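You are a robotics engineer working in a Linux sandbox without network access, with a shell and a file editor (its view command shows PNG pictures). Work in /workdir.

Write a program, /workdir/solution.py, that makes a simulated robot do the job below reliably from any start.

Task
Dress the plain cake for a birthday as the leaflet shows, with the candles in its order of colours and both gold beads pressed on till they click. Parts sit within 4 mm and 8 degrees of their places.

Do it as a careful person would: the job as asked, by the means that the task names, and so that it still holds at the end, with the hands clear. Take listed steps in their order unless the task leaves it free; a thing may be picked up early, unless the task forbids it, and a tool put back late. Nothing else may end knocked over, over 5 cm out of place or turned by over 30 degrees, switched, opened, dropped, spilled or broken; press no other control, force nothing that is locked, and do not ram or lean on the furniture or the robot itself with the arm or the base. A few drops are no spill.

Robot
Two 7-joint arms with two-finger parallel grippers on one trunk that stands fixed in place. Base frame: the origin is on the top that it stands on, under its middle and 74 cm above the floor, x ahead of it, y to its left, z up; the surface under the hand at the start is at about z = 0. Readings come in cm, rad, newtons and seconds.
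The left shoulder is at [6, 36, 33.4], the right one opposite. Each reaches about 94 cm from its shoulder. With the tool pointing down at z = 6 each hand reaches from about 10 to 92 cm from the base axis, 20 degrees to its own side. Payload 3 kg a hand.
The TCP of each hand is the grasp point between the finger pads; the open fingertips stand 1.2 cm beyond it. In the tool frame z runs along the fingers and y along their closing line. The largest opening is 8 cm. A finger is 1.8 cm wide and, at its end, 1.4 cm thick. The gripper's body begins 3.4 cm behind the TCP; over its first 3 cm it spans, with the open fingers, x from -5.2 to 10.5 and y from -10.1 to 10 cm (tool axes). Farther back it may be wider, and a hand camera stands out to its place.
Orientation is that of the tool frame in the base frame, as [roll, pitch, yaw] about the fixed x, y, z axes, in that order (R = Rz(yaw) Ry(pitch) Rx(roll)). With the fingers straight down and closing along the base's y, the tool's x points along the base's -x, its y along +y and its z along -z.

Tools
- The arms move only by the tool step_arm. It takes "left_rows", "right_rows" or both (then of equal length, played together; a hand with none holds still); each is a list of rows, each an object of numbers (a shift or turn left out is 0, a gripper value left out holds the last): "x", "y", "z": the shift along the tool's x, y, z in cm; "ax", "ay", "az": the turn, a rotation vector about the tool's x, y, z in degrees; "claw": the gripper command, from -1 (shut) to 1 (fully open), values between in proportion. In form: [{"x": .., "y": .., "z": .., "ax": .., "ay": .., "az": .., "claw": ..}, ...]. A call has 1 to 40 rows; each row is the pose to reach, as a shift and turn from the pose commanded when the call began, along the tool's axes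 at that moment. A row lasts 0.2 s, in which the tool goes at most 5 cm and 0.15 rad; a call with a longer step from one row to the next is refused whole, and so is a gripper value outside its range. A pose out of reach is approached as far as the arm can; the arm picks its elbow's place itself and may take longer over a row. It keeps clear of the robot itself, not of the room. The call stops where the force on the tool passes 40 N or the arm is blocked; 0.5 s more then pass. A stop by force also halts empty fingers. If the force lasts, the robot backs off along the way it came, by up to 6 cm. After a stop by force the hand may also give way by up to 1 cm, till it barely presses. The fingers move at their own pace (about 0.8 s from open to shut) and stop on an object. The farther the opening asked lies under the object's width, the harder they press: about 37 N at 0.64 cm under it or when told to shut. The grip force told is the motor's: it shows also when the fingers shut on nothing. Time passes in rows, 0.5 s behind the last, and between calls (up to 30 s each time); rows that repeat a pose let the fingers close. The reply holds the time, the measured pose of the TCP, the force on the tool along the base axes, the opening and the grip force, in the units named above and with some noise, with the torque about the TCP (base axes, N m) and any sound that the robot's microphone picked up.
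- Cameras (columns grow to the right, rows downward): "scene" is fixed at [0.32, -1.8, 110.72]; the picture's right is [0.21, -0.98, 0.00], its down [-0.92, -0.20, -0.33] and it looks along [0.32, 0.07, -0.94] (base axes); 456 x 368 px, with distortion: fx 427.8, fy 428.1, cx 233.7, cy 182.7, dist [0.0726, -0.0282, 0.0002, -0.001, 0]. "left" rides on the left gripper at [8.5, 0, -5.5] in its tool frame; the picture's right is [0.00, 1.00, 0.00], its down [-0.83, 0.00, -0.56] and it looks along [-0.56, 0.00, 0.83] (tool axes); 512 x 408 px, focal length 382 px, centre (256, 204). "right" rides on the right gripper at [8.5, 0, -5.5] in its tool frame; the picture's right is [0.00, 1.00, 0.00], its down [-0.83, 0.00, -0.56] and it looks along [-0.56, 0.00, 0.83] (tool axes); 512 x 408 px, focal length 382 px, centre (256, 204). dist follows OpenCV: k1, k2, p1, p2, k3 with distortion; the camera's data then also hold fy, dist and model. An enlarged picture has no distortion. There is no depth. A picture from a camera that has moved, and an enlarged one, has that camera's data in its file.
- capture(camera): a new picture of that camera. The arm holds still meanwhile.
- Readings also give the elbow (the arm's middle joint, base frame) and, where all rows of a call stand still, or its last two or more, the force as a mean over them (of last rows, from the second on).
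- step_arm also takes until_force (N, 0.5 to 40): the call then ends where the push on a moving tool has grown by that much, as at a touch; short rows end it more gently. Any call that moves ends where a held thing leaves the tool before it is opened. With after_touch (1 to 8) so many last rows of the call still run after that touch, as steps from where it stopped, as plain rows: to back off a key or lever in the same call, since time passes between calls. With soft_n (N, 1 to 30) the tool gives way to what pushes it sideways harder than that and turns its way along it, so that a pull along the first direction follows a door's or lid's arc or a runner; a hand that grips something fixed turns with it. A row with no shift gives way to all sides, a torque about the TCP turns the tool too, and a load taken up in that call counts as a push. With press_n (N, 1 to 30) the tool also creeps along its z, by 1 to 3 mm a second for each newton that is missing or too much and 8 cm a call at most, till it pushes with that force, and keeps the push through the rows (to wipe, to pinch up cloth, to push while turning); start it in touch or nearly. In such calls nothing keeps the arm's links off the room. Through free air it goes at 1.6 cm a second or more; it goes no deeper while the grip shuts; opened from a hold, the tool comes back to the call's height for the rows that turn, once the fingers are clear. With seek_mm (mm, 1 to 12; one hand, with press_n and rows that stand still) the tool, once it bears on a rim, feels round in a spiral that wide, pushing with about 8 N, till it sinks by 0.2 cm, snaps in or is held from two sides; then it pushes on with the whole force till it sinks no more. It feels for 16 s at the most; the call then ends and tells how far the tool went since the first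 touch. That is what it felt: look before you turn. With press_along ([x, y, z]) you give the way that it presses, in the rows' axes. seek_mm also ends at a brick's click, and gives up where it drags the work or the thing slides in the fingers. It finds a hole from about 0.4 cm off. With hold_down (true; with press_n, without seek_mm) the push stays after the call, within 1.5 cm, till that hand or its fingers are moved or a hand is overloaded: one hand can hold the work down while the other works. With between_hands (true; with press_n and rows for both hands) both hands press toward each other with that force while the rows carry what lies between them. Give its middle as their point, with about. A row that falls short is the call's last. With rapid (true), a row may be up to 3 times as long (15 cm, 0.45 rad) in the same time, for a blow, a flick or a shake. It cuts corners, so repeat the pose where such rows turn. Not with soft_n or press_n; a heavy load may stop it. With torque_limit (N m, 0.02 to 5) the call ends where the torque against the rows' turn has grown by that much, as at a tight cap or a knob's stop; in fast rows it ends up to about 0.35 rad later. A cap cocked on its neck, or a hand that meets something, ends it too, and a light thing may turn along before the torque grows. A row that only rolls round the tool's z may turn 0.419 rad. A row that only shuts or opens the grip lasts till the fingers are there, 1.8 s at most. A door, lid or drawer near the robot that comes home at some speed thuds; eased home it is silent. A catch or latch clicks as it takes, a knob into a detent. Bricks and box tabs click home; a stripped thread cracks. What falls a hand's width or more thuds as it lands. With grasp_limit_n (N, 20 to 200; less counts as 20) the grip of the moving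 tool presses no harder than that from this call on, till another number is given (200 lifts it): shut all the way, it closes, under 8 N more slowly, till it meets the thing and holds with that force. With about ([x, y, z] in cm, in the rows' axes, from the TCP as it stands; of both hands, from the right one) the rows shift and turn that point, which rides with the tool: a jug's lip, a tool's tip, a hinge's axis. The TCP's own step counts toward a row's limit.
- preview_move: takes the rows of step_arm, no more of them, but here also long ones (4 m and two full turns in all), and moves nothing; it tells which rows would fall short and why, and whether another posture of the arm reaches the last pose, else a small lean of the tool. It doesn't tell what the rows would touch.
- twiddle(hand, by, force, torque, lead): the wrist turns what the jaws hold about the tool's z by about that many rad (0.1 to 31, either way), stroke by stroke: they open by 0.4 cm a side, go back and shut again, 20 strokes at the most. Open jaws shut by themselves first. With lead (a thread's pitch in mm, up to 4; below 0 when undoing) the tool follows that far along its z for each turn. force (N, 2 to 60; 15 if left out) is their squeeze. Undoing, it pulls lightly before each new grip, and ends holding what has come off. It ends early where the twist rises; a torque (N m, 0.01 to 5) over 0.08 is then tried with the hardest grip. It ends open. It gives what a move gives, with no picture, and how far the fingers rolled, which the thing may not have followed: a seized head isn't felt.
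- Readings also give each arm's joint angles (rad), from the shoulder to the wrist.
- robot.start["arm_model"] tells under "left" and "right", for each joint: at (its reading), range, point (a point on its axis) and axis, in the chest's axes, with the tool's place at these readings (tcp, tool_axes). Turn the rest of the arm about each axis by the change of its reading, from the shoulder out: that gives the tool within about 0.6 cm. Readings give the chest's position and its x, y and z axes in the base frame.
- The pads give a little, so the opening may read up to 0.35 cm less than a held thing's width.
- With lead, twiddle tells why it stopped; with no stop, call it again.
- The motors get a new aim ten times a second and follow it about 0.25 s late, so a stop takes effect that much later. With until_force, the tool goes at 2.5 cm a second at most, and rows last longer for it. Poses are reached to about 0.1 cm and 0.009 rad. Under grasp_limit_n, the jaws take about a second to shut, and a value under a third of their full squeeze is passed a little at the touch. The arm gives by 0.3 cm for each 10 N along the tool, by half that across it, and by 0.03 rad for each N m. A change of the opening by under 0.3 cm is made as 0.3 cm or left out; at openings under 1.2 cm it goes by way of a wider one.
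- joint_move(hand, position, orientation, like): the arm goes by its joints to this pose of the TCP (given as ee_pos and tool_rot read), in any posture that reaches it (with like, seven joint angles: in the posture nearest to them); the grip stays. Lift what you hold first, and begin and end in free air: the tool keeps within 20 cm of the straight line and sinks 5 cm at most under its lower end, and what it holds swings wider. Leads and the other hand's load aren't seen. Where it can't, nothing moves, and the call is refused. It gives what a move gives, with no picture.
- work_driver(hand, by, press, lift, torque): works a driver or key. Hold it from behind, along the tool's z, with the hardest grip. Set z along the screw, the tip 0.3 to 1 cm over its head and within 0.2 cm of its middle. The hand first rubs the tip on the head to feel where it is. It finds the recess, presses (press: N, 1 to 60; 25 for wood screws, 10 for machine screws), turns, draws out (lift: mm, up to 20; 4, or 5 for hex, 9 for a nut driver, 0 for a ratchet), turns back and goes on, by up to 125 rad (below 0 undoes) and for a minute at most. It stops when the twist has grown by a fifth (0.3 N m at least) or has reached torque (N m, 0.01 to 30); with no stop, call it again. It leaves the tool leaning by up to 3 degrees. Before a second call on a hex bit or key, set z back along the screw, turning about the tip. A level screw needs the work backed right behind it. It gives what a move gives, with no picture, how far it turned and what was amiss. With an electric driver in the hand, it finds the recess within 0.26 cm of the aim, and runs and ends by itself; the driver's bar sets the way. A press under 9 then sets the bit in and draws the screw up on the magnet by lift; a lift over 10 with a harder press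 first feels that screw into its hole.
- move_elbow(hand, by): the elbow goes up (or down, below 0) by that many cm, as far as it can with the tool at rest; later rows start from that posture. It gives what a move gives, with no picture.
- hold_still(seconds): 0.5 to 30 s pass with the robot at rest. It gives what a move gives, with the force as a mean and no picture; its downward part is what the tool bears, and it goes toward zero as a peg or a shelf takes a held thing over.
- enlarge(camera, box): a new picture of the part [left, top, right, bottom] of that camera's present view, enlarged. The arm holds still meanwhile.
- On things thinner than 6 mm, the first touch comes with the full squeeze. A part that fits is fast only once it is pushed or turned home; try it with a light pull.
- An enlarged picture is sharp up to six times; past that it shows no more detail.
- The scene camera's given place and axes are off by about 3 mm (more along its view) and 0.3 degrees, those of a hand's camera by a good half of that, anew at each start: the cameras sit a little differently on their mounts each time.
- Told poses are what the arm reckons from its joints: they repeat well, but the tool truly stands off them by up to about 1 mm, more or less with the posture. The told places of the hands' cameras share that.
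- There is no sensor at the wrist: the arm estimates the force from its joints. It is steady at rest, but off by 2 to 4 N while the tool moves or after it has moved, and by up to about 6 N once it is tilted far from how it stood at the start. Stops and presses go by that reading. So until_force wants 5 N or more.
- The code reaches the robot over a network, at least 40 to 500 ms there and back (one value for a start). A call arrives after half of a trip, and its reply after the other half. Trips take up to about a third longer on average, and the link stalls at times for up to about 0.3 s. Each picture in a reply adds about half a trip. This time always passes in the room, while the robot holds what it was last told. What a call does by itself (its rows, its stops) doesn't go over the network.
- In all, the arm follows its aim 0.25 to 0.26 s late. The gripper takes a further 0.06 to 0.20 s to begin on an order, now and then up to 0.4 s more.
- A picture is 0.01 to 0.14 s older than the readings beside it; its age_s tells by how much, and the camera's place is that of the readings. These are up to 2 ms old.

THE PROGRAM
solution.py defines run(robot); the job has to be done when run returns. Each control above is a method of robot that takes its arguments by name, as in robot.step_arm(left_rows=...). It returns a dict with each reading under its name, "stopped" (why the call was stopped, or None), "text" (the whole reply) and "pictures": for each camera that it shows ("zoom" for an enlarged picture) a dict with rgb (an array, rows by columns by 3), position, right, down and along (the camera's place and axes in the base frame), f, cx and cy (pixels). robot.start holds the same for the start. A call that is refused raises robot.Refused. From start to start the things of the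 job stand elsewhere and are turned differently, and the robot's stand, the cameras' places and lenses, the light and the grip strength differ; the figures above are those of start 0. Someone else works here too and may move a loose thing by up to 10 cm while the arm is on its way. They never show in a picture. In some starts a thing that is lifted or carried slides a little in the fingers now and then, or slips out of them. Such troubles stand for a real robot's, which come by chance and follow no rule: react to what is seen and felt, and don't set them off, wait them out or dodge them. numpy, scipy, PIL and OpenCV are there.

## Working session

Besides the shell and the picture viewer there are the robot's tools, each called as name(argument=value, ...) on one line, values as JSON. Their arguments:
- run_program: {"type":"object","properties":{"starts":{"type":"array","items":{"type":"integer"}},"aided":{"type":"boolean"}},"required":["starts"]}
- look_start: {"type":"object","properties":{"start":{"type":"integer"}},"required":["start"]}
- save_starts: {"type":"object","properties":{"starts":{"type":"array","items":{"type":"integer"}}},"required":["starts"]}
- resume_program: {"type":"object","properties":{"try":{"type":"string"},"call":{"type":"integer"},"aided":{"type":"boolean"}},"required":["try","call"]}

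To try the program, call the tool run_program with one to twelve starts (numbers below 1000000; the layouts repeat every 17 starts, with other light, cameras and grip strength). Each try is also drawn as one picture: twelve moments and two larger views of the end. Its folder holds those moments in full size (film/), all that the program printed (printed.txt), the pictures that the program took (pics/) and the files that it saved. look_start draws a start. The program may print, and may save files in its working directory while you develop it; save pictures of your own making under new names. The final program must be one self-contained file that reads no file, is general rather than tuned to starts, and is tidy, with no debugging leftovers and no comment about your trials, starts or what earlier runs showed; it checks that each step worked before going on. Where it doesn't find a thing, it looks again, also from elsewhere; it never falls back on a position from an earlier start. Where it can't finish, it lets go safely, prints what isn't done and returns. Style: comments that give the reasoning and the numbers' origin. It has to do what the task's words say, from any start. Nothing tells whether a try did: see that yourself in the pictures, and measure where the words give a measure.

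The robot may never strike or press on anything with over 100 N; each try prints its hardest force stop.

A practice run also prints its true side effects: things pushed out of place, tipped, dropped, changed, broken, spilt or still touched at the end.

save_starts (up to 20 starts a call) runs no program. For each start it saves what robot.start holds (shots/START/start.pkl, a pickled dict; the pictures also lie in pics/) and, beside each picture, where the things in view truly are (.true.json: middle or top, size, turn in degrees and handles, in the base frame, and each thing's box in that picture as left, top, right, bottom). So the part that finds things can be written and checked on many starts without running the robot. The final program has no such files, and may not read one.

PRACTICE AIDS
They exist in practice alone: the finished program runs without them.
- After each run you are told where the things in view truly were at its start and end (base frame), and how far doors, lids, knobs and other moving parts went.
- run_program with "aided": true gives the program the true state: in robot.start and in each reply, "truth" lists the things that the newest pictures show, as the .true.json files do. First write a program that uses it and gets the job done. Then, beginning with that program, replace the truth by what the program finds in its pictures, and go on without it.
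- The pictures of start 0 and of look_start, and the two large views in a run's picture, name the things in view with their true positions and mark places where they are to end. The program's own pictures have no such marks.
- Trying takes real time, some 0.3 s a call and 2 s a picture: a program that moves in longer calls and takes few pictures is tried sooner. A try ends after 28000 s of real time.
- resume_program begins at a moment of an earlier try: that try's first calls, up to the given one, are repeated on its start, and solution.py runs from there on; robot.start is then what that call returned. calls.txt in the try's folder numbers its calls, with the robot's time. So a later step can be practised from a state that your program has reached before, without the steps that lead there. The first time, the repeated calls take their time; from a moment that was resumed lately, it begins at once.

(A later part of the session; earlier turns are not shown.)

```bash
cd /workdir && cat src/p1_base.py src/p2_fit.py
```

```text
import contextlib
import functools
import itertools
import re
from typing import NamedTuple

import cv2
import numpy as np
from scipy.optimize import linear_sum_assignment
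from scipy.spatial.transform import Rotation

# ---------------------------------------------------------------- geometry
# Lengths are in cm, angles in rad unless written with DEG. A pose is a 4 x 4 matrix.

DEG = np.pi / 180
EX, EY, EZ = np.eye(3)
norm = np.linalg.norm


class Trouble(Exception):
    """A step did not work out; the caller looks again and tries anew."""


class Refusal(Trouble):
    """The robot would not make a move; nothing has moved."""


def unit(v):
    v = np.asarray(v, float)
    return v / (norm(v, axis=-1, keepdims=True) + 1e-12)


def turn(vector):
    return Rotation.from_rotvec(vector).as_matrix()


def turn_z(angle):
    c, s, o = np.cos(angle), np.sin(angle), np.zeros(np.shape(angle))
    return np.stack([c, -s, o, s, c, o, o, o, o + 1], -1).reshape(np.shape(angle) + (3, 3))


def turn_y(angle):
    c, s, o = np.cos(angle), np.sin(angle), np.zeros(np.shape(angle))
    return np.stack([c, o, s, o, o + 1, o, -s, o, c], -1).reshape(np.shape(angle) + (3, 3))


def pose(position=(0, 0, 0), rotation=np.eye(3)):
    position, rotation = np.asarray(position, float), np.asarray(rotation, float)
    out = np.zeros(np.broadcast_shapes(position.shape[:-1], rotation.shape[:-2]) + (4, 4))
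    out[..., :3, :3], out[..., :3, 3], out[..., 3, 3] = rotation, position, 1
    return out


def inverse(T):
    back = np.swapaxes(T[..., :3, :3], -1, -2)
    return pose(-(back @ T[..., :3, 3:])[..., 0], back)


def apply(T, points):
    """Points (n x 3, or one) moved by a pose or by a stack of poses."""
    points = np.asarray(points, float)
    if points.ndim == 1:
        return T[..., :3, :3] @ points + T[..., :3, 3]
    return points @ np.swapaxes(T[..., :3, :3], -1, -2) + T[..., None, :3, 3]


def shifted(T, by):
    out = np.array(T)
    out[..., :3, 3] += by
    return out


def angle_between(a, b):
    return np.arccos(np.clip(np.sum(unit(a) * unit(b), -1), -1, 1))


def direction(azimuth, from_up):
    return np.array([np.cos(azimuth) * np.sin(from_up), np.sin(azimuth) * np.sin(from_up), np.cos(from_up)])


def corners(low, high):
    return np.array(list(itertools.product(*zip(low, high))), float)


def along_line(a, b, step):
    """Points from a to b, at most step apart."""
    return np.linspace(a, b, int(np.ceil(norm(np.subtract(b, a)) / step)) + 1)


# ---------------------------------------------------------------- edge models
# Things are found by laying the edges of a model over a picture and moving the model till they agree.

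class Lathe:
    """A solid of revolution about z. Its profile runs from the axis at the foot round to the axis at the top.

    A profile row is (radius, height, crease, rough): crease weighs the circle there where it is no outline
    (0: not seen), and rough is how far the real surface strays from the model up to the next row.
    """
    CELL = 0.02

    def __init__(self, profile, at=(0, 0, 0)):
        self.profile, self.at = np.array(profile, float), np.array(at, float)
        self.r, self.z, self.crease, self.rough = self.profile.T
        self.normal = unit(np.stack([np.diff(self.z), -np.diff(self.r)], 1))
        self.low = np.array([-self.r.max(), -self.r.max(), self.z.min()]) + at
        self.high = np.array([self.r.max(), self.r.max(), self.z.max()]) + at
        outline = np.stack([self.r, self.z - self.z.min()], 1) / self.CELL
        section = np.zeros(np.ceil(outline.max(0)[::-1]).astype(int) + 2, np.uint8)
        cv2.fillPoly(section, [np.round(outline).astype(np.int32)], 1)
        # Shrunk by two cells, so that a point on the surface does not hide itself.
        self.section = cv2.erode(np.pad(section, ((2, 0), (0, 0))), np.ones((5, 5), np.uint8))[2:] > 0

    def radius_at(self, heights):
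        """The outer radius at these heights, 0 beyond the ends."""
        share = (np.asarray(heights)[..., None] - self.z[:-1]) / (np.diff(self.z) + 1e-9)
        return np.where((share >= 0) & (share <= 1), self.r[:-1] + share * np.diff(self.r), 0).max(-1)

    def edges(self, eye, step):
        """Rows of (point, tangent, weight, rough) for outlines and creases, hidden or not."""
        eye = eye - self.at
        reach, bearing = np.hypot(eye[0], eye[1]) + 1e-9, np.arctan2(eye[1], eye[0])
        out, up = self.normal.T
        # A face is turned to the eye where out * reach * cos(azimuth - bearing) exceeds this.
        level = out * self.r[:-1] + up * (self.z[:-1] - eye[2])
        rows = []
        for i in np.flatnonzero(np.abs(level) < out * reach):
            count = max(1, round(np.hypot(self.r[i + 1] - self.r[i], self.z[i + 1] - self.z[i]) / step))
            for azimuth in bearing + np.arccos(level[i] / (out[i] * reach)) * np.array([1, -1]):
                a, b = ([self.r[k] * np.cos(azimuth), self.r[k] * np.sin(azimuth), self.z[k]] for k in (i, i + 1))
                rows.append(line_edges(a, b, count, 1, self.rough[i]))
        for i in range(1, len(self.r) - 1):
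            circle = circle_edges((0, 0, self.z[i]), self.r[i], step, 1, max(self.rough[i - 1:i + 1]))
            toward = (circle[:, 0] * eye[0] + circle[:, 1] * eye[1]) / self.r[i]
            before, after = out[i - 1] * toward > level[i - 1], out[i] * toward > level[i]
            convex = out[i - 1] * up[i] > up[i - 1] * out[i]
            circle[:, 6] = np.where(before & after, self.crease[i], (before ^ after) & convex)
            rows.append(circle[circle[:, 6] > 0])
        rows = np.vstack(rows)
        rows[:, :3] += self.at
        return rows

    def hides(self, points, eye):
        way = unit(eye - points)
        near, far = slab(points, way, self.low, self.high)
        hidden = np.zeros(len(points), bool)
        hit = far > near
        t = near[hit, None] + (far - near)[hit, None] * np.linspace(0.02, 0.98, 32)
        p = points[hit, None] + way[hit, None] * t[..., None] - self.at
        row = np.clip(np.round((p[..., 2] - self.z.min()) / self.CELL).astype(int), 0, len(self.section) - 1)
        column = np.round(np.hypot(p[..., 0], p[..., 1]) / self.CELL).astype(int)
        hidden[hit] = self.section[row, np.minimum(column, self.section.shape[1] - 1)].any(1)
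        return hidden


class Block:
    """A box that hides what lies behind it."""

    def __init__(self, low, high):
        self.low, self.high = np.array(low, float), np.array(high, float)

    def hides(self, points, eye):
        near, far = slab(points, unit(eye - points), self.low + 0.02, self.high - 0.02)
        return (far > near) & (near < norm(eye - points, axis=1))


def slab(start, way, low, high):
    """How far along each ray it enters and leaves a box."""
    way = np.where(np.abs(way) < 1e-9, 1e-9, way)
    a, b = (np.asarray(low) - start) / way, (np.asarray(high) - start) / way
    return np.maximum(np.minimum(a, b).max(1), 0), np.maximum(a, b).min(1)


def line_edges(a, b, count, weight, rough):
    a, b = np.asarray(a, float), np.asarray(b, float)
    rows = np.empty((count, 8))
    rows[:, :3] = a + (b - a) * ((np.arange(count) + 0.5) / count)[:, None]
    rows[:, 3:6], rows[:, 6], rows[:, 7] = (b - a) / count, weight, rough
    return rows


def circle_edges(centre, radius, step, weight, rough):
    count = max(8, round(2 * np.pi * radius / step))
    a = np.arange(count) * 2 * np.pi / count
    rows = np.zeros((count, 8))
    rows[:, 0], rows[:, 1] = radius * np.cos(a), radius * np.sin(a)
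    rows[:, 3], rows[:, 4] = -rows[:, 1] * 2 * np.pi / count, rows[:, 0] * 2 * np.pi / count
    rows[:, :3] += centre
    rows[:, 6], rows[:, 7] = weight, rough
    return rows


class Shape:
    """Solids and drawn edges of one rigid thing. grain (cm) is the finest detail needed to recognise it."""

    def __init__(self, centre, grain, step, solids=(), chains=(), circles=(), rough=0.0):
        self.centre, self.grain, self.step, self.solids = np.array(centre, float), grain, step, list(solids)
        self.size_doubt = 0.0       # the share by which it may look larger or smaller than the model
        drawn = [line_edges(a, b, max(1, round(norm(np.subtract(b, a)) / step)), 1, rough)
                 for chain in chains for a, b in zip(chain, chain[1:])]
        drawn += [circle_edges(at, radius, step, 1, rough) for at, radius in circles]
        self.drawn = np.vstack(drawn + [np.zeros((0, 8))])
        extremes = np.vstack([self.drawn[:, :3]] + [corners(solid.low, solid.high) for solid in self.solids])
        self.box = corners(extremes.min(0), extremes.max(0))
        self.reach = norm(extremes - self.centre, axis=1).max()

    def hides(self, T, points, eye):
        back = inverse(T)
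        points, eye = apply(back, points), apply(back, eye)
        hidden = np.zeros(len(points), bool)
        for solid in self.solids:
            hidden |= solid.hides(points, eye)
        return hidden

    def visible_edges(self, T, eye, screens):
        """The edges, in the base frame, that neither the thing itself nor a (shape, pose) in screens hides."""
        own_eye = apply(inverse(T), eye)
        rows = np.vstack([self.drawn] + [s.edges(own_eye, self.step) for s in self.solids if isinstance(s, Lathe)])
        rows[:, :3], rows[:, 3:6] = apply(T, rows[:, :3]), rows[:, 3:6] @ T[:3, :3].T
        sight = unit(apply(T, self.centre) - eye)
        for shape, place in [(self, T)] + screens:
            if norm(np.cross(apply(place, shape.centre) - eye, sight)) < shape.reach + self.reach:
                rows = rows[~shape.hides(place, rows[:, :3], eye)]
        return rows


class View:
    """A picture with its camera's pose (x right, y down, z ahead) and the things known to be in the way."""
    # Brightness and two colour differences. Colour counts more, because shadows change it least.
    CHANNELS = np.array([[1 / 3, 1 / 3, 1 / 3], [1.1, -1.1, 0], [0.55, 0.55, -1.1]], np.float32)

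    def __init__(self, rgb, camera, f, middle, screens=()):
        self.rgb, self.camera, self.f, self.middle = rgb, camera, f, np.array(middle, float)
        self.eye, self.size, self.screens = camera[:3, 3], np.array(rgb.shape[1::-1]), list(screens)
        self._levels, self._maps = {}, {}

    def project(self, points):
        p = apply(inverse(self.camera), points)
        return self.middle + self.f * p[..., :2] / np.maximum(p[..., 2:], 0.1)

    def ray(self, pixels):
        p = (np.asarray(pixels, float) - self.middle) / self.f
        return np.concatenate([p, np.ones_like(p[..., :1])], -1) @ self.camera[:3, :3].T

    def on_level(self, pixels, height):
        ray = self.ray(pixels)
        return self.eye + ray * (height - self.eye[2]) / np.minimum(ray[..., 2:], -1e-3)

    def shows(self, pixels, border=0):
        return ((pixels >= border) & (pixels <= self.size - 1 - border)).all(-1)

    def pixels_per_cm(self, point):
        return self.f / max((point - self.eye) @ self.camera[:3, 2], 1)

    def slopes(self, level):
        """Colour gradients relative to the brightness, in the picture shrunk by 2 ** level."""
        if level not in self._levels:
            small = cv2.resize(self.rgb.astype(np.float32), None, fx=0.5 ** level, fy=0.5 ** level,
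                               interpolation=cv2.INTER_AREA)
            image = cv2.GaussianBlur(cv2.transform(small, self.CHANNELS), (0, 0), 0.7 if level else 1.0)
            light = cv2.blur(image[..., 0], (7, 7))[..., None] + 25
            gx, gy = (cv2.Sobel(image, -1, dx, 1 - dx, scale=1 / 8) / light for dx in (1, 0))
            self._levels[level] = np.stack([(gx * gx).sum(2), (gx * gy).sum(2), (gy * gy).sum(2)], -1)
        return self._levels[level]

    def edge_maps(self, level):
        """For 12 directions of an edge's normal: how clearly such an edge runs within a pixel of each place."""
        if level not in self._maps:
            maps = [clearness(edge_strength(self.slopes(level), np.cos(a), np.sin(a)))
                    for a in np.arange(12) * np.pi / 12]
            self._maps[level] = np.array([cv2.GaussianBlur(m, (0, 0), 0.6) for m in maps], np.float32)
        return self._maps[level]

    def pixel_motion(self, points, pivot):
        """How the pixels of points move with a shift and a small turn about the pivot: n x 2 x 6."""
        p = apply(inverse(self.camera), points)
        axes = self.camera[:3, :3].T
        shift = self.f / p[:, 2, None, None] * (axes[:2] - (p[:, :2] / p[:, 2:])[..., None] * axes[2])
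        return np.concatenate([shift, np.cross((points - pivot)[:, None], shift)], 2)


def edge_strength(slopes, nx, ny):
    """The gradient across an edge with this normal, less the gradient along it."""
    xx, xy, yy = np.moveaxis(slopes, -1, 0)
    across = np.maximum(xx * nx * nx + 2 * xy * nx * ny + yy * ny * ny, 0)
    return np.maximum(np.sqrt(across) - 1.5 * np.sqrt(np.maximum(xx + yy - across, 0)), 0)


def clearness(strength):
    """0 for grain and shading (about 1 % a pixel), near 1 for a real edge (5 % and more)."""
    return strength ** 2 / (strength ** 2 + 0.025 ** 2)


class Estimate:
    """A thing's pose and what is unknown about it.

    The columns of spread are one-sigma changes (shift, then turn about the shape's centre). What no column
    holds stays fixed: that is how "stands on the table" or "lies between the pads" is told to the fit.
    """

    def __init__(self, shape, T, spread):
        self.shape, self.T, self.spread = shape, T, spread
        self.support = 0.0      # the share of the model's visible edges that the last picture bore out
        self.evidence = 0.0     # cm of edge borne out less cm of edge missed, over all pictures
        self.exposed = 0.0      # cm of edge that the last picture should have shown

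    @classmethod
    def about(cls, shape, T, shift, tilt, pivot=None):
        """With these sigmas (one or three each) along the frame's axes and about them, through the pivot."""
        spread = np.diag(np.concatenate([np.broadcast_to(shift, 3), np.broadcast_to(tilt, 3)]))
        if pivot is not None:
            spread[:3, 3:] = np.cross(spread[3:, 3:], apply(T, shape.centre) - pivot).T
        return cls(shape, T, spread)

    @property
    def centre(self):
        return apply(self.T, self.shape.centre)

    def changed(self, amounts, spread=None):
        change, pivot = self.spread @ amounts, self.centre
        T = pose(pivot + change[:3], turn(change[3:])) @ shifted(self.T, -pivot)
        out = Estimate(self.shape, T, self.spread if spread is None else spread)
        out.support, out.evidence = self.support, self.evidence
        return out

    def moved(self, by):
        out = Estimate(self.shape, by @ self.T, np.kron(np.eye(2), by[:3, :3]) @ self.spread)
        out.support, out.evidence = self.support, self.evidence
        return out

    def favoured(self, evidence):
        self.evidence = evidence
        return self

    def loosened(self, shift, tilt=0.0):
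        """The same, less certain by that much."""
        wider = np.hstack([self.spread, Estimate.about(self.shape, self.T, shift, tilt).spread])
        return self.changed(np.zeros(self.spread.shape[1]), np.linalg.qr(wider.T, mode='r').T)

    def with_point_at(self, point, height, sigma):
        """Updated by the knowledge that this point of it lies at that height."""
        row = np.append(EZ, np.cross(point - self.centre, EZ)) @ self.spread / sigma
        cover = np.linalg.inv(np.outer(row, row) + np.eye(len(row)))
        return self.changed(cover @ row * (height - point[2]) / sigma, self.spread @ np.linalg.cholesky(cover))

    def in_view(self, view, screens):
        """Visible edges: points, pixels, normals in the picture, weights (cm as seen) and roughness (pixels)."""
        rows = self.shape.visible_edges(self.T, view.eye, view.screens + list(screens))
        pixels = view.project(rows[:, :3])
        rows, pixels = rows[view.shows(pixels, 3)], pixels[view.shows(pixels, 3)]
        run, scale = view.project(rows[:, :3] + rows[:, 3:6]) - pixels, view.pixels_per_cm(self.centre)
        normals = unit(np.stack([run[:, 1], -run[:, 0]], 1))
        return rows[:, :3], pixels, normals, rows[:, 6] * norm(run, axis=1) / scale, rows[:, 7] * scale

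    def coarse_level(self, view):
        return int(max(0, np.round(np.log2(view.pixels_per_cm(self.centre) * self.shape.grain))))

    def slid(self, view, screens=()):
        """Shifted across the picture, within three sigmas, to where most edges agree; with a rough score."""
        level = self.coarse_level(view)
        maps, k = view.edge_maps(level), 0.5 ** level
        _, pixels, normals, weights, _ = self.in_view(view, screens)
        motion = view.pixel_motion(self.centre[None], self.centre)[0] @ self.spread * k
        cover = motion @ motion.T + 0.5 * np.eye(2)
        rx, ry = np.minimum(np.ceil(3 * np.sqrt(np.diag(cover))), 60).astype(int)
        maps = np.pad(maps, ((0, 0), (ry, ry + 1), (rx, rx + 1)))
        bins = np.round(np.arctan2(normals[:, 1], normals[:, 0]) * 12 / np.pi).astype(int) % 12
        score = np.zeros((2 * ry + 1, 2 * rx + 1), np.float32)
        for (x, y), b, w in zip(np.round((pixels + 0.5) * k - 0.5).astype(int), bins, weights):
            score += w * maps[b, y:y + 2 * ry + 1, x:x + 2 * rx + 1]
        shifts = np.stack(np.meshgrid(np.arange(-rx, rx + 1), np.arange(-ry, ry + 1)), -1)
        oddness = (shifts @ np.linalg.inv(cover) * shifts).sum(2)
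        score -= (0.35 + 0.01 * oddness) * weights.sum()
        best = np.unravel_index(np.argmax(score), score.shape)
        return motion.T @ np.linalg.solve(cover - 0.49 * np.eye(2), shifts[best]), score[best]

    def fitted(self, views, amounts=None, screens=()):
        """Moved till its edges lie on those of the views, from coarse to fine (reweighted least squares)."""
        # An error in size looks like one in distance. So a shift along the line of sight is fitted too, and dropped.
        seeming = np.append(self.shape.size_doubt * (self.centre - views[0].eye), np.zeros(3))
        free, count = Estimate(self.shape, self.T, np.column_stack([self.spread, seeming])), self.spread.shape[1] + 1
        amounts = np.zeros(count) if amounts is None else np.append(amounts, 0)
        for finer, window in ((0, 2.5), (0, 1.5), (1, 2.0), (1, 1.5), (2, 2.0), (3, 1.5), (3, 1.2)):
            now = free.changed(amounts)
            found = [now.offsets(view, screens, max(0, now.coarse_level(view) - finer), window) for view in views]
            motion, offset, weight, clear, scale = (np.concatenate(column) for column in zip(*found))
            motion = motion @ free.spread
            # Neighbouring edge points err alike, so all together count as 30 independent ones.
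            trust = 30 * weight * clear / (weight.sum() + 1e-9)
            step = np.zeros(count)
            for width in (3.0, 2.0, 1.5):
                w = trust / (1 + ((offset - motion @ step) / width) ** 2) ** 2
                knowledge = motion.T * w @ motion + np.eye(count)
                step = np.linalg.solve(knowledge, motion.T @ (w * offset) - amounts)
            amounts = amounts + step
        borne_out = weight @ (clear / (1 + ((offset - motion @ step) / 1.5) ** 4))
        out = self.changed(amounts[:-1], self.spread @ np.linalg.cholesky(np.linalg.inv(knowledge)[:-1, :-1]))
        out.support, out.exposed = borne_out / (weight.sum() + 1e-9), weight.sum()
        out.evidence += borne_out - weight.sum() * (0.4 + 0.005 * amounts @ amounts)
        return out

    def offsets(self, view, screens, level, window):
        """For each edge point, how far along its normal the picture's edge lies, in units of the expected error."""
        points, pixels, normals, weights, rough = self.in_view(view, screens)
        if not len(points):
            return np.zeros((0, 6)), *np.zeros((4, 0))
        k = 0.5 ** level
        window, error = np.hypot(window, rough * k), np.hypot(0.7, rough * k)
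        steps = np.arange(-int(2.5 * window.max()) - 3, int(2.5 * window.max()) + 4)
        places = (((pixels + 0.5) * k - 0.5)[:, None] + steps[:, None] * normals[:, None]).astype(np.float32)
        slopes = cv2.remap(view.slopes(level), places, None, cv2.INTER_LINEAR)
        strength = edge_strength(slopes, normals[:, :1], normals[:, 1:])
        # An edge is a narrow peak; shading and gleams are wide, and cancel against their values 3 pixels aside.
        before, middle, after = strength[:, 2:-4], strength[:, 3:-3], strength[:, 4:-2]
        sharp = np.maximum(middle - (strength[:, :-6] + strength[:, 6:]) / 2, 0)
        merit = ((middle >= before) & (middle > after)) * clearness(1.5 * sharp) * sharp ** 0.2
        merit *= np.exp(-0.5 * (steps[3:-3] / window[:, None]) ** 2)
        i = np.arange(len(points)), np.argmax(merit, 1)
        peak = 0.5 * (before[i] - after[i]) / np.minimum(before[i] - 2 * middle[i] + after[i], -1e-9)
        offset = steps[3:-3][i[1]] + np.clip(peak, -0.5, 0.5)
        motion = np.einsum('ni,nij->nj', normals, view.pixel_motion(points, self.centre)) * k
        return motion / error[:, None], offset / error, weights, clearness(1.5 * sharp[i]) * (merit[i] > 0), error


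def best_fits(guesses, view, keep, screens=()):
    """The guesses that suit the view best after fitting, the best first."""
    slid = [(guess, *guess.slid(view, screens)) for guess in guesses]
    slid.sort(key=lambda entry: -entry[2] - entry[0].evidence)
    fits = [guess.fitted([view], amounts, screens) for guess, amounts, _ in slid[:keep]]
    return sorted(fits, key=lambda fit: -fit.evidence)
```

```bash
cd /workdir && cat src/p3_body.py src/p4_parts.py
```

```text
# ---------------------------------------------------------------- the robot's body
# The links and ranges are those of robot.start["arm_model"], written for the right arm with all joints at zero.
# The left arm is the same with its four rolling joints counted the other way round.

SHOULDER = {'left': np.array([6, 36, 33.39]), 'right': np.array([6, -36, 33.39])}
SENSE = {'left': np.array([-1, 1, -1, 1, -1, 1, -1]), 'right': np.ones(7)}
UPPER_ARM, FOREARM, WRIST = np.array([[8.25, 0, 31.6], [-8.25, 0, 38.4], [-8.8, 0, 20.7]])
# Joint 4 stops short of the stretched arm, and joints 3 and 5 short of postures that twist the arm into itself.
LOWEST, HIGHEST = np.array([[-2.862, -1.728, -1.5, 0.6, -2.4, -0.576, -3.648],
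                            [2.862, 1.728, 1.5, 3.037, 2.4, 3.124, 2.077]])
# Balls (x, y, z, radius) that enclose the three links, each from its first joint.
LINK_BALLS = [np.array(balls, float) for balls in (
    [(0, 0, 23, 7), (4, 0, 28, 7.5)],
    [(0, 0, 0, 9), (-8.25, 0, 10, 7), (-8.25, 0, 19, 7), (-8.25, 0, 28, 7.5)],
    [(0, 5, 0, 7), (0, -5, 0, 7), (-8.8, 0, -1, 6), (-8.8, 0, 5, 5.5)])]

# The hand as boxes in the tool frame, mirrored in y: lowest corner, highest corner, whether it moves with the
# finger (then y counts from the pad), and the margin kept round it, which grows with the distance from the TCP.
HAND = np.array([
    (-0.9, 0, -0.9, 0.9, 1.45, 1.2, 1, 0),          # fingertip, with the pad as its inner face
    (-1.05, 0.75, -3.5, 1.05, 2.65, -0.6, 1, 0.1),  # finger
    (-2.4, 0, -5, 2.4, 10.2, -3.4, 0, 0.3),         # body, in three slices
    (-2.8, 0, -7, 2.8, 10.2, -5, 0, 0.3),
    (-3.2, 0, -10.5, 3.2, 10.2, -7, 0, 0.3),
    (-5.2, 0, -7.9, -3.1, 1.65, -4.3, 0, 0.2),      # box on its back
    (2.4, 0, -10, 8, 1.2, -5.5, 0, 0.4),            # camera's stalk
    (7.4, 0, -8.2, 10.7, 1.3, -4.6, 0, 0.4),        # camera
    (-4.6, 0, -17, 4.6, 9.5, -10.5, 0, 0.8)])       # last link
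PAD_LOW, PAD_HIGH = HAND[0, [0, 2]], HAND[0, [3, 5]]

# The hand's camera as told (x right, y down, z ahead), and the slope of half its picture's height.
CAMERA_LEAN = np.arctan2(0.5625, 0.8268)
MOUNT = pose((8.51, 0, -5.555), turn_y(-CAMERA_LEAN) @ turn_z(np.pi / 2))
HALF_VIEW = np.array([256, 204]) / 382


def tool_rotation(yaw, pitch):
    """Fingers down, closing line level. At yaw 0 the camera is on the robot's side; pitch lowers the camera."""
    return turn_z(yaw) @ turn_y(np.pi - np.asarray(pitch))


def hand_outline():
    """Points along the edges of the hand's boxes: rows of x, y, z, the finger's side (or 0) and the margin."""
    rows = []
    for box in HAND:
        ends = corners(box[:3] if box[6] else box[:3] - EY * box[4], box[3:6])
        lines = [along_line(a, b, 0.7 if box[6] else 2.2) for a, b in itertools.combinations(ends, 2)
                 if np.count_nonzero(a != b) == 1]
        points = np.unique(np.vstack(lines), axis=0)
        rows += [[x, y * side, z, box[6] * side, box[7]] for x, y, z in points for side in (1, -1)[:1 + int(box[6])]]
    return np.array(rows, np.float32)


HAND_OUTLINE = hand_outline()
FINGERTIPS = HAND_OUTLINE[:, 4] == 0


def hand_boxes(opening):
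    boxes = []
    for box in HAND:
        if box[6]:
            low, high = box[:3] + EY * opening / 2, box[3:6] + EY * opening / 2
            boxes += [(low, high), (low - EY * (low[1] + high[1]), high - EY * (low[1] + high[1]))]
        else:
            boxes.append((box[:3] - EY * box[4], box[3:6]))
    return boxes


def room_to_hand(points, openings, boxes=HAND):
    """How far points (... x n x 3, in the tool frame) are from the hand and its margins."""
    x, y, z = np.moveaxis(points, -1, 0)
    room = np.full(x.shape, np.inf, x.dtype)
    for box in boxes.astype(x.dtype):
        gaps = (np.maximum(np.maximum(box[i] - v, v - box[i + 3]), 0)
                for i, v in enumerate((x, np.abs(y) - box[6] * openings / 2, z)))
        room = np.minimum(room, np.sqrt(sum(gap * gap for gap in gaps)) - box[7])
    return room


def moved_balls(T, balls):
    centres = apply(T, balls[:, :3])
    return np.concatenate([centres, np.broadcast_to(balls[:, 3:], centres.shape[:-1] + (1,))], -1)


def forward(side, joints):
    """The tool's poses and the balls round the arm at these joint angles."""
    q = np.moveaxis(joints * SENSE[side], -1, 0)
    upper = pose(SHOULDER[side], turn_z(q[0]) @ turn_y(q[1]) @ turn_z(q[2]))
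    fore = upper @ pose(UPPER_ARM, turn_y(q[3]))
    wrist = fore @ pose(FOREARM, turn_z(q[4]) @ turn_y(q[5]))
    balls = np.concatenate([moved_balls(T, b) for T, b in zip((upper, fore, wrist), LINK_BALLS)], -2)
    return wrist @ pose(WRIST, turn_z(q[6])), balls


def postures(side, tools, count):
    """For each tool pose, joint angles that reach it and their costs (inf where there are none).

    The arm has one joint to spare, so the last one is stepped through count values and the rest follow in closed form.
    """
    q7 = np.linspace(LOWEST[6], HIGHEST[6], count) * SENSE[side][6]
    R6 = tools[..., None, :3, :3] @ turn_z(-q7)
    to_wrist = tools[..., None, :3, 3] - R6 @ WRIST - SHOULDER[side]
    seen = np.einsum('...ij,...i->...j', R6, to_wrist)
    a, b, span = norm(UPPER_ARM), norm(FOREARM), norm(to_wrist, axis=-1)
    with np.errstate(invalid='ignore'):
        q4 = np.arccos((span ** 2 - a * a - b * b) / (2 * a * b)) + np.arcsin(8.25 / a) + np.arcsin(8.25 / b)
        folded = turn_y(-q4) @ UPPER_ARM + FOREARM
        roll = np.arcsin(-seen[..., 1] / folded[..., 0])
    found = []
    for q5 in (roll, np.copysign(np.pi, roll) - roll):
        q6 = np.arctan2(folded[..., 0] * np.cos(q5), folded[..., 2]) - np.arctan2(seen[..., 0], seen[..., 2])
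        R3 = R6 @ turn_y(-q6) @ turn_z(-q5) @ turn_y(-q4)
        way = np.where(R3[..., 2, 0] < 0, 1, -1)
        q1, q3 = (np.arctan2(way * y, way * x) for y, x in ((R3[..., 1, 2], R3[..., 0, 2]),
                                                            (R3[..., 2, 1], -R3[..., 2, 0])))
        q2 = way * np.arccos(np.clip(R3[..., 2, 2], -1, 1))
        q = np.stack([q1, q2, q3, q4, q5, (q6 + 1.8) % (2 * np.pi) - 1.8, q7 + 0 * q1], -1) * SENSE[side]
        spare = np.minimum(q - LOWEST, HIGHEST - q)
        # Far from the stops, little twisted, the elbow high and the wrist well off the shoulder.
        cost = (0.06 / np.maximum(spare, 0.01)).sum(-1) + 0.08 * (q1 ** 2 + q3 ** 2 + q5 ** 2)
        cost += 0.02 * (a - R3[..., 2, :] @ UPPER_ARM) + 0.05 * np.maximum(32 - span, 0) * (1 + q5 ** 2)
        found.append((q, np.where((spare > 0.08).all(-1) & (span > 22), cost, np.inf)))
    return np.concatenate([q for q, _ in found], -2), np.concatenate([cost for _, cost in found], -1)


def posture_costs(side, tools):
    """The cost of the best posture for each tool pose; nearly equal poses are worked out once."""
    keys = np.round(tools[:, :3].reshape(-1, 12) / np.tile([0.05, 0.05, 0.05, 3], 3))
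    _, first, index = np.unique(keys, axis=0, return_index=True, return_inverse=True)
    return postures(side, tools[first], 48)[1].min(-1)[index.ravel()]


def posture_near(side, tool, joints):
    """The posture for a tool pose that lies nearest to these joint angles, or None."""
    q, cost = postures(side, tool, 300)
    q, cost = q[np.isfinite(cost)], cost[np.isfinite(cost)]
    return q[np.argmin(norm(q - joints, axis=1) + 0.1 * cost)] if len(q) else None


class Prism:
    """A box with rounded upright edges; with the full radius, a cylinder."""

    def __init__(self, T, low, high, radius=0.0):
        self.middle = T @ pose(np.add(low, high) / 2)
        self.back = inverse(self.middle).astype(np.float32)
        self.half, self.radius = np.subtract(high, low).astype(np.float32) / 2, radius
        ends = apply(T, corners(low, high))
        self.low, self.high = ends.min(0), ends.max(0)

    def distance(self, points):
        beyond = np.abs(points @ self.back[:3, :3].T + self.back[:3, 3]) - self.half
        beside = np.hypot(*np.maximum(beyond[:, :2].T + self.radius, 0)) - self.radius
        return np.hypot(np.maximum(beside, 0), np.maximum(beyond[:, 2], 0))


class World:
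    """What is in the way: the table (z = 0), prisms and balls. Rooms are told up to a cap."""

    def __init__(self, prisms=(), balls=()):
        self.prisms, self.balls = list(prisms), np.reshape(balls, (-1, 4))

    def __add__(self, other):
        return World(self.prisms + other.prisms, np.vstack([self.balls, other.balls]))

    def room_to_prisms(self, points, cap):
        flat = points.reshape(-1, 3)
        room, low, high = np.minimum(flat[:, 2], cap), flat.min(0) - cap, flat.max(0) + cap
        for prism in self.prisms:
            if (prism.low < high).all() and (prism.high > low).all():
                near = np.flatnonzero(flat[:, 2] < prism.high[2] + cap)
                room[near] = np.minimum(room[near], prism.distance(flat[near]))
        return room.reshape(points.shape[:-1])

    def room(self, points, cap):
        """How far points are from everything."""
        to_balls = norm(points[..., None, :] - self.balls[:, :3], axis=-1) - self.balls[:, 3]
        return np.minimum(self.room_to_prisms(points, cap), to_balls.min(-1, initial=cap))

    def ball_room(self, balls, cap):
        return (self.room(balls[..., :3], cap + balls[..., 3].max()) - balls[..., 3]).min(-1)

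    def hand_room(self, tools, openings, cap):
        """For each tool pose: the room between fingertips and surfaces, and that everywhere else."""
        tools, rooms = tools.astype(np.float32), np.zeros((2, len(tools)))
        openings = np.broadcast_to(openings, len(tools)).astype(np.float32)[:, None]
        heights = tools[:, 2, :3] @ HAND_OUTLINE[:, :3].T + tools[:, 2, 3:]
        heights += tools[:, 2, 1:2] * openings / 2 * HAND_OUTLINE[:, 3]
        above = np.flatnonzero(heights.min(1) > 0)
        for i in np.array_split(above, len(above) // 200 + 1) if len(above) else ():
            points = apply(tools[i], HAND_OUTLINE[:, :3])
            points += (tools[i, :3, 1] * openings[i] / 2)[:, None] * HAND_OUTLINE[:, 3:4]
            room = self.room_to_prisms(points, cap + 1) - HAND_OUTLINE[:, 4]
            gaps = np.maximum(points.min((0, 1)) - self.balls[:, :3], self.balls[:, :3] - points.max((0, 1)))
            balls = self.balls[gaps.max(1) < self.balls[:, 3] + cap + 1].astype(np.float32)
            to_balls = room_to_hand(apply(inverse(tools[i]).astype(np.float32), balls[:, :3]), openings[i])
            rooms[0, i] = room[:, FINGERTIPS].min(1)
            rooms[1, i] = np.minimum(room[:, ~FINGERTIPS].min(1), (to_balls - balls[:, 3]).min(1, initial=cap))
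        return np.minimum(rooms, cap)

    def in_sight(self, eye, point, beyond):
        """Whether the line from the eye is free up to that far before the point."""
        return self.room(along_line(point + unit(eye - point) * beyond, eye, 0.5), 1).min() > 0.2


def hand_world(tool, opening):
    return World([Prism(tool, low, high) for low, high in hand_boxes(opening)])


# ---------------------------------------------------------------- the things of the job
# All sizes are measured from the things. Each has z up and its origin under its middle, as it is to stand.

# Colours as (log red / green, log green / blue), which light and shade leave nearly unchanged.
TINTS = {'white': (0, 0), 'gold': (0.25, 0.9), 'pink': (0.45, -0.15), 'teal': (-0.45, 0.03), 'wood': (0.13, 0.21),
         'red': (0.85, 0.07), 'yellow': (0.16, 0.97), 'green': (-0.75, 0.55), 'blue': (-0.57, -0.54),
         'purple': (0.31, -0.65)}
CANDLE_COLOURS = ('red', 'yellow', 'green', 'blue', 'purple')


def cake_top(solids=()):
    """The pink rings round the cake's holes, and what stands on it."""
    rings = [((*hole, 7.52), radius) for hole in POLE_HOLES + HOLDER_HOLES for radius in (0.83, 0.52)]
    return Shape((0, 0, CAKE_TOP), 0.08, 0.15, solids, circles=rings)


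def rectangle(x0, x1, y0, y1, z):
    return [(x0, y0, z), (x1, y0, z), (x1, y1, z), (x0, y1, z), (x0, y0, z)]


POLE_PROFILE = [
    (0, 0, 0, 0), (0.1, 0, 0.5, 0), (0.3, 0.6, 0, 0), (0.3, 2.3, 0.3, 0), (0.75, 2.3, 0.6, 0), (0.75, 2.6, 0.6, 0),
    (0.3, 2.6, 0.3, 0), (0.3, 9.5, 0.3, 0), (0.65, 9.5, 0.6, 0), (0.65, 10.8, 0.6, 0), (0.3, 10.8, 0.3, 0),
    (0.3, 14.88, 0.3, 0), (0.18, 15, 0.5, 0), (0, 15, 0, 0)]
SLEEVE_PROFILE = [(0.36, 0, 1, 0), (0.65, 0, 0.7, 0), (0.65, 3, 0.7, 0), (0.36, 3, 1, 0), (0.36, 0, 1, 0)]
BEAD_PROFILE = [
    (0, 0.9, 0, 0), (0.33, 0.9, 0, 0), (0.33, 0, 2, 0), (0.6, 0, 0, 0), (0.815, 0.25, 0, 0), (0.855, 0.77, 0, 0),
    (0.845, 1.19, 0, 0), (0.62, 1.56, 0, 0), (0.2, 1.7, 0, 0), (0, 1.71, 0, 0)]
HOLDER_PROFILE = [
    (0, 0, 0, 0), (0.075, 0, 0.5, 0), (0.24, 0.55, 0, 0), (0.24, 2.11, 0.4, 0), (0.93, 2.11, 0, 0.03),
    (1.03, 2.11, 0.6, 0.03), (1.03, 2.41, 0.6, 0.03), (0.93, 2.41, 0, 0), (0.82, 2.41, 0.4, 0), (0.82, 3.7, 0.7, 0),
    (0.52, 3.7, 1, 0), (0.52, 2.41, 0, 0), (0, 2.41, 0, 0)]
CANDLE_PROFILE = [
    (0, 0, 0, 0), (0.4, 0, 0.5, 0), (0.48, 0.16, 0, 0.03), (0.465, 6.5, 0, 0.02), (0.12, 7.23, 0.3, 0),
    (0.05, 7.23, 0, 0), (0.05, 7.83, 0.5, 0), (0, 7.83, 0, 0)]

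# The cake's y points from the arc of holders to the banner. The holders' holes run from left to right.
CAKE_TOP = 7.5
POLE_HOLES = [(-6, 3.6), (6, 3.6)]
HOLDER_HOLES = [(6.2 * np.sin(a * DEG), -6.2 * np.cos(a * DEG)) for a in (-74, -37, 0, 37, 74)]
CAKE_BULK = Shape((0, 0, 3.75), 1, 1, [Lathe([(0, 0, 0, 0), (9.2, 0, 0, 0), (9.2, 7.5, 0, 0), (0, 7.5, 0, 0)])])
# The piped rosettes round its rim.
RIM_RADIUS = 8.55
ROSETTES = np.array([(RIM_RADIUS * np.cos(a), RIM_RADIUS * np.sin(a), 7.7, 0.7) for a in np.arange(0, 360, 5) * DEG])

# The blue tray with the tea towel is no part of the job, but parts may lie hard by it.
TRAY_HALF, TRAY_TOP, TOWEL_TOP = np.array([8.45, 7.5]), 4.0, 4.8
TRAY = Shape((0, 0, TRAY_TOP), 0.2, 0.3, [Block((*-TRAY_HALF + 0.3, 0), (*TRAY_HALF - 0.3, TRAY_TOP))], rough=0.05,
             chains=[[(*(TRAY_HALF - inset) * (x, y), TRAY_TOP) for inset in insets] for x, y in ((1, 1), (-1, -1))
                     for insets in ([(0, 1), (0, 2 * TRAY_HALF[1] - 1)], [(1, 0), (2 * TRAY_HALF[0] - 1, 0)])])

# The leaflet's sheet, from the middle of its lower edge: A3, with the frames of eight panels, leaning back.
LEAFLET = Shape((0, 15, 0), 0.3, 0.5, rough=0.04, chains=[
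    rectangle(-21, 21, 0, 29.7, 0), rectangle(-20, 20, 0.75, 26.75, 0), [(-20, 13.7, 0), (20, 13.7, 0)],
    *([(x, 0.75, 0), (x, 26.75, 0)] for x in (-10, 0, 10))])
LEAFLET_LEAN = 60 * DEG
# The middles of the five candles, from left to right, in its picture of the finished cake.
DRAWN_CANDLES = np.array([(2.64, 7.9, 0), (3.16, 6.9, 0), (4.4, 6.5, 0), (5.92, 6.5, 0), (7.12, 7.1, 0)])


class Grip(NamedTuple):
    """A way to hold a part, or a stack of them."""
    held: np.ndarray        # the part's pose in the tool frame
    width: np.ndarray       # the opening that the part leaves
    opening: np.ndarray     # the opening to come and go with
    cost: np.ndarray
    rough: np.ndarray       # whether the part may shift as the fingers shut, so that it can only be laid down again

    def at(self, index):
        return Grip(*(field[index] for field in self))


def side_grips(half_thickness, low, high):
    """Grips across a part, between two heights of it, with its axis at any angle in the plane of the pads.

    The pads have to lie on a good length of that stretch, and keep 1.5 mm off anything thicker beside it.
    """
    middle = (low + high) / 2
    half = float(half_thickness(0.0, middle))
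    plane = np.stack(np.meshgrid(np.arange(-3, 3.01, 0.1), np.arange(-4, 4, 0.05)), -1).reshape(-1, 2)
    bulges = plane[half_thickness(plane[:, 0], plane[:, 1] + middle) > half + 0.03]
    stretch = np.outer(np.arange(low, high, 0.04) - middle, (0, 1))
    offsets = np.stack(np.meshgrid(np.arange(-9, 10) * 0.1, np.arange(-3, 19) * 0.1), -1).reshape(-1, 1, 2)
    for angle in np.arange(0, 360, 10) * DEG:
        R = turn_y(angle)[::2, ::2]
        near, line = bulges @ R.T + offsets, stretch @ R.T + offsets
        fouled = ((np.abs(near[..., 0]) < PAD_HIGH[0] + 0.15) & (near[..., 1] < PAD_HIGH[1] + 0.15)).any(1)
        inset = np.minimum(line - PAD_LOW, PAD_HIGH - line).min(2)
        length, inset = 0.04 * (inset > 0.1).sum(1), inset.max(1)
        costs = 0.6 / np.clip(length, 0.1, 1.6) + 0.2 / np.clip(inset, 0.1, 0.8) + 0.05 * np.abs(offsets[:, 0, 0])
        costs[fouled | (length < 0.45) | (inset < 0.3)] = np.inf
        # The best offset, and ever shallower ones for where the table or a neighbour stops the fingertips early.
        outward = offsets[:, 0] @ np.array([(-0.7, 0.7), (0, 1), (0.5, 0.87)]).T
        for best in {np.argmin(costs - weight * way) for way in outward.T for weight in (0, 0.4, 1.2, 5)}:
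            if np.isfinite(costs[best]):
                x, z = offsets[best, 0]
                yield Grip(pose((x, 0, z), turn_y(angle)) @ pose(-EZ * middle), 2 * half,
                           2 * half + 1.1, costs[best], False)


def lathe_skin(lathe):
    """Points on the surface, 3 mm apart along the profile."""
    profile = np.stack([lathe.r, lathe.z], 1)
    r, z = np.vstack([along_line(a, b, 0.3)[1:] for a, b in zip(profile, profile[1:])]).T
    return (turn_z(np.arange(12) * np.pi / 6)[:, None] @ np.stack([r, 0 * r, z], 1)[..., None]).reshape(-1, 3) + lathe.at


def lathe_balls(lathe):
    heights = along_line(lathe.low[2], lathe.high[2], 0.4)
    radii = lathe.radius_at(heights[:, None] + np.linspace(-0.2, 0.2, 9)).max(1)
    heights = np.clip(heights, lathe.low[2] + 0.7 * radii, lathe.high[2] - 0.7 * radii)
    return np.column_stack([np.outer(heights, EZ) + lathe.at, radii])


class Kind:
    """A sort of round part.

    rests are the tilts (degrees) at which it stays put when loose, the handiest first, and leans those at which
    it may be propped; stretches are the (lowest, highest) heights to grip it at; the part goes entry cm deep
    into or over what takes it; squeeze is in N; showy lists the places, from its centre, that may catch the eye.
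    """
    spins = pose(rotation=turn_z(np.arange(0, 360, 10) * DEG))
    round = True

    def __init__(self, name, colours, shape, rests, leans, stretches, entry, squeeze=25, showy=()):
        self.name, self.colours, self.shape, self.stretches = name, colours, shape, stretches
        self.rests, self.leans, self.entry, self.squeeze = rests, leans, entry, squeeze
        self.showy = np.array([(0, 0, 0), *showy], float)
        self.balls, self.skin = self.make_hull()
        # Gleams and blur move the outline of so small a thing by a tenth of a millimetre or so.
        shape.size_doubt = 0.02

    def make_hull(self):
        return lathe_balls(self.shape.solids[0]), lathe_skin(self.shape.solids[0])

    def make_grips(self):
        def half_thickness(aside, height):
            return np.sqrt(np.maximum(self.shape.solids[0].radius_at(height) ** 2 - aside ** 2, 0))
        return [grip for stretch in self.stretches for grip in side_grips(half_thickness, *stretch)]

    def grips(self):
        """All grips in which the part keeps off the gripper's body."""
        grips = Grip(*map(np.array, zip(*self.make_grips())))
        room = room_to_hand(apply(grips.held, self.balls[:, :3]), 0, HAND[2:]) - self.balls[:, 3]
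        return grips.at(room.min(1) > 0.2)

    def between_pads(self, held, margin=0.0):
        """The least and greatest y of what lies between the pads, widened by a margin, of a part held so."""
        x, y, z = np.moveaxis(apply(held.astype(np.float32), self.skin.astype(np.float32)), -1, 0)
        inside = (np.abs(x) < PAD_HIGH[0] + margin) & (z < PAD_HIGH[1] + margin)
        return np.where(inside, y, 9).min(-1), np.where(inside, y, -9).max(-1)

    def centred(self, held):
        """Where the fingers push a part to as they shut."""
        return shifted(held, -EY * np.mean(self.between_pads(held)))

    def rough_grips(self, T, count):
        """Grips drawn at random, from any side and also off the fingers' middle, for a part in a tight spot."""
        draw = np.random.default_rng(count).uniform
        roll, aside = 30 * DEG * draw(-1, 1, count) ** 3, 3 * draw(-1, 1, count) ** 3
        R = tool_rotation(draw(0, 2 * np.pi, count), draw(-45, 25, count) * DEG)
        R = R @ Rotation.from_rotvec(np.outer(roll, EX)).as_matrix()
        cores = self.cores()[draw(0, len(self.cores()), count).astype(int)]
        offsets = np.stack([draw(-0.55, 0.55, count), aside, draw(0.1, 0.85, count)], 1)
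        held = pose(offsets, np.swapaxes(R, 1, 2)) @ pose(-apply(T, cores)) @ T
        (low, high), opening = self.between_pads(held), 2 * np.abs(self.between_pads(held, 0.25)).max(0) + 0.7
        cost = 2 * (high - low) / (high - low).min() + np.abs(low + high) + 2 * np.abs(roll) + norm(offsets[:, ::2], axis=1)
        grips = Grip(held, high - low, np.maximum(opening, 1.3), cost, np.ones(count, bool))
        return grips.at((opening < 7.9) & (high - low < 4))

    def cores(self):
        """Points on the axis that a rough grip has to enclose."""
        return np.outer(np.mean(self.stretches, 1), EZ)

    def resting(self, place, azimuth, tilt):
        return self.standing_on(place, turn_z(azimuth) @ (turn_y(tilt) if self.round else turn(EX * tilt)))

    def heading(self, T):
        """The azimuth with which resting() comes nearest to this pose."""
        return np.arctan2(*T[1::-1, 2 if self.round else 0])

    def standing_on(self, place, R):
        """The pose, turned so, with its centre over a place and its lowest point on it."""
        return pose(place - R @ self.shape.centre * (1, 1, 0) - EZ * (self.skin @ R[2]).min(), R)

    def squared(self, T):
        """A round part's pose, spun about its axis so that its y is level."""
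        if not self.round:
            return T
        return pose(T[:3, 3], turn_z(np.arctan2(T[1, 2], T[0, 2])) @ turn_y(angle_between(T[:3, 2], EZ)))


class BannerKind(Kind):
    """Two sleeves, 12 cm apart along x, and a web between them."""
    spins = pose(rotation=turn_z(np.array([0, np.pi])))
    round = False

    def make_hull(self):
        sleeves = self.shape.solids[:2]
        web = np.array([(x, 0, z, 0.25) for x in np.linspace(-5, 5, 15) for z in (0.3, 1.5, 2.7)])
        faces = [(x, y, z) for x in np.linspace(-5.3, 5.3, 22) for y in (-0.15, 0.15) for z in np.linspace(0.1, 2.9, 6)]
        return np.vstack([*map(lathe_balls, sleeves), web]), np.vstack([*map(lathe_skin, sleeves), faces])

    def cores(self):
        return np.array([(x, 0, z) for x in (-6, 6) for z in (0.8, 1.5, 2.2)], float)

    def make_grips(self):
        def half_thickness(aside, height):
            return 0.15 + 0 * (aside + height)
        grips = [grip for stretch in self.stretches for grip in side_grips(half_thickness, *stretch)
                 if abs(grip.held[2, 2]) > 0.7]
        # Lying flat, it is taken by a sleeve's ends: the web would buckle if squeezed edge to edge.
        for x, lean, tilt, depth in itertools.product((-6.3, 6.3), range(0, 360, 15), (-90, 90), (0.5, 0.7, 0.85)):
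            held = pose(EZ * depth, turn_y(lean * DEG) @ turn(EX * tilt * DEG)) @ pose((-x, 0, -1.5))
            grips.append(Grip(held, 3, 4, 1 + depth, False))
        return grips


POLE = Kind('pole', ['gold'], Shape((0, 0, 7.5), 0.08, 0.2, [Lathe(POLE_PROFILE)]),
            rests=[90], leans=[0, 80, 100], stretches=[(11.8, 14.8), (5, 8)], entry=2.3,
            showy=[(0, 0, 2.65), (0, 0, -5)])
BANNER = BannerKind('banner', ['pink'], Shape(
    (0, 0, 1.5), 0.1, 0.2, [Lathe(SLEEVE_PROFILE, (x, 0, 0)) for x in (-6, 6)] + [
        Block((-5.4, -0.15, 0.1), (5.4, 0.15, 2.9))],
    chains=[[(-5.35, y, z), (5.35, y, z)] for y in (-0.15, 0.15) for z in (0.1, 2.9)]),
    rests=[0, 90], leans=[15, 75], stretches=[(1.3, 2.9), (0.1, 1.7)], entry=4.2, showy=[(6, 0, 0)])
# The squeeze has to pass the 25 N that a push fit may take on to the bead.
BEAD = Kind('bead', ['gold'], Shape((0, 0, 0.85), 0.04, 0.08, [Lathe(BEAD_PROFILE)]),
            rests=[0, 88, 124, 180], leans=[], stretches=[(0.3, 1.2)], entry=0.85, squeeze=37)
HOLDER = Kind('holder', ['white'], Shape((0, 0, 1.85), 0.07, 0.12, [Lathe(HOLDER_PROFILE)]),
              rests=[100, 180], leans=[0, 25, 50, 75, 125, 150], stretches=[(2.45, 3.7), (0.55, 2.1)], entry=2.11)
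CANDLE = Kind('candle', CANDLE_COLOURS, Shape((0, 0, 3.6), 0.1, 0.15, [Lathe(CANDLE_PROFILE)]),
              rests=[90], leans=[0, 70, 110], stretches=[(4, 6.4), (0.3, 2.7)], entry=1.3)


class Board:
    """One of the two boards that the parts come on: its racks (their middles in y) and what stands in them."""
    PLATE = (-12.5, -12, 0), (12.5, 12, 0.8)

    def __init__(self, racks, kind, slots, holes=(), pegs=()):
        self.kind, self.slots = kind, np.array(slots, float)
        self.racks = [((-11, y - 1.5, 0.8), (11, y + 1.5, 3.2)) for y in racks]
        self.pegs = np.reshape([(x, y, z, 0.35) for x, y in pegs for z in (1, 1.5, 2)], (-1, 4))
        blocks = [Block(*rack) for rack in self.racks]
        outlines = [rectangle(low[0], high[0], low[1], high[1], high[2]) for low, high in [self.PLATE] + self.racks]
        self.shape = Shape((0, 0, 0.8), 0.25, 0.4, blocks, outlines, [((x, y, 3.2), 0.33) for x, y in holes])


BOARDS = (Board([7], POLE, [(x, 7, 0.9) for x in (-5, 5)], pegs=[(-6, -1), (6, -1)]),
          Board([4, -6], CANDLE, [(4.4 * k, 4, 0.8) for k in range(-2, 3)], [(4.4 * k, -6) for k in range(-2, 3)]))
```

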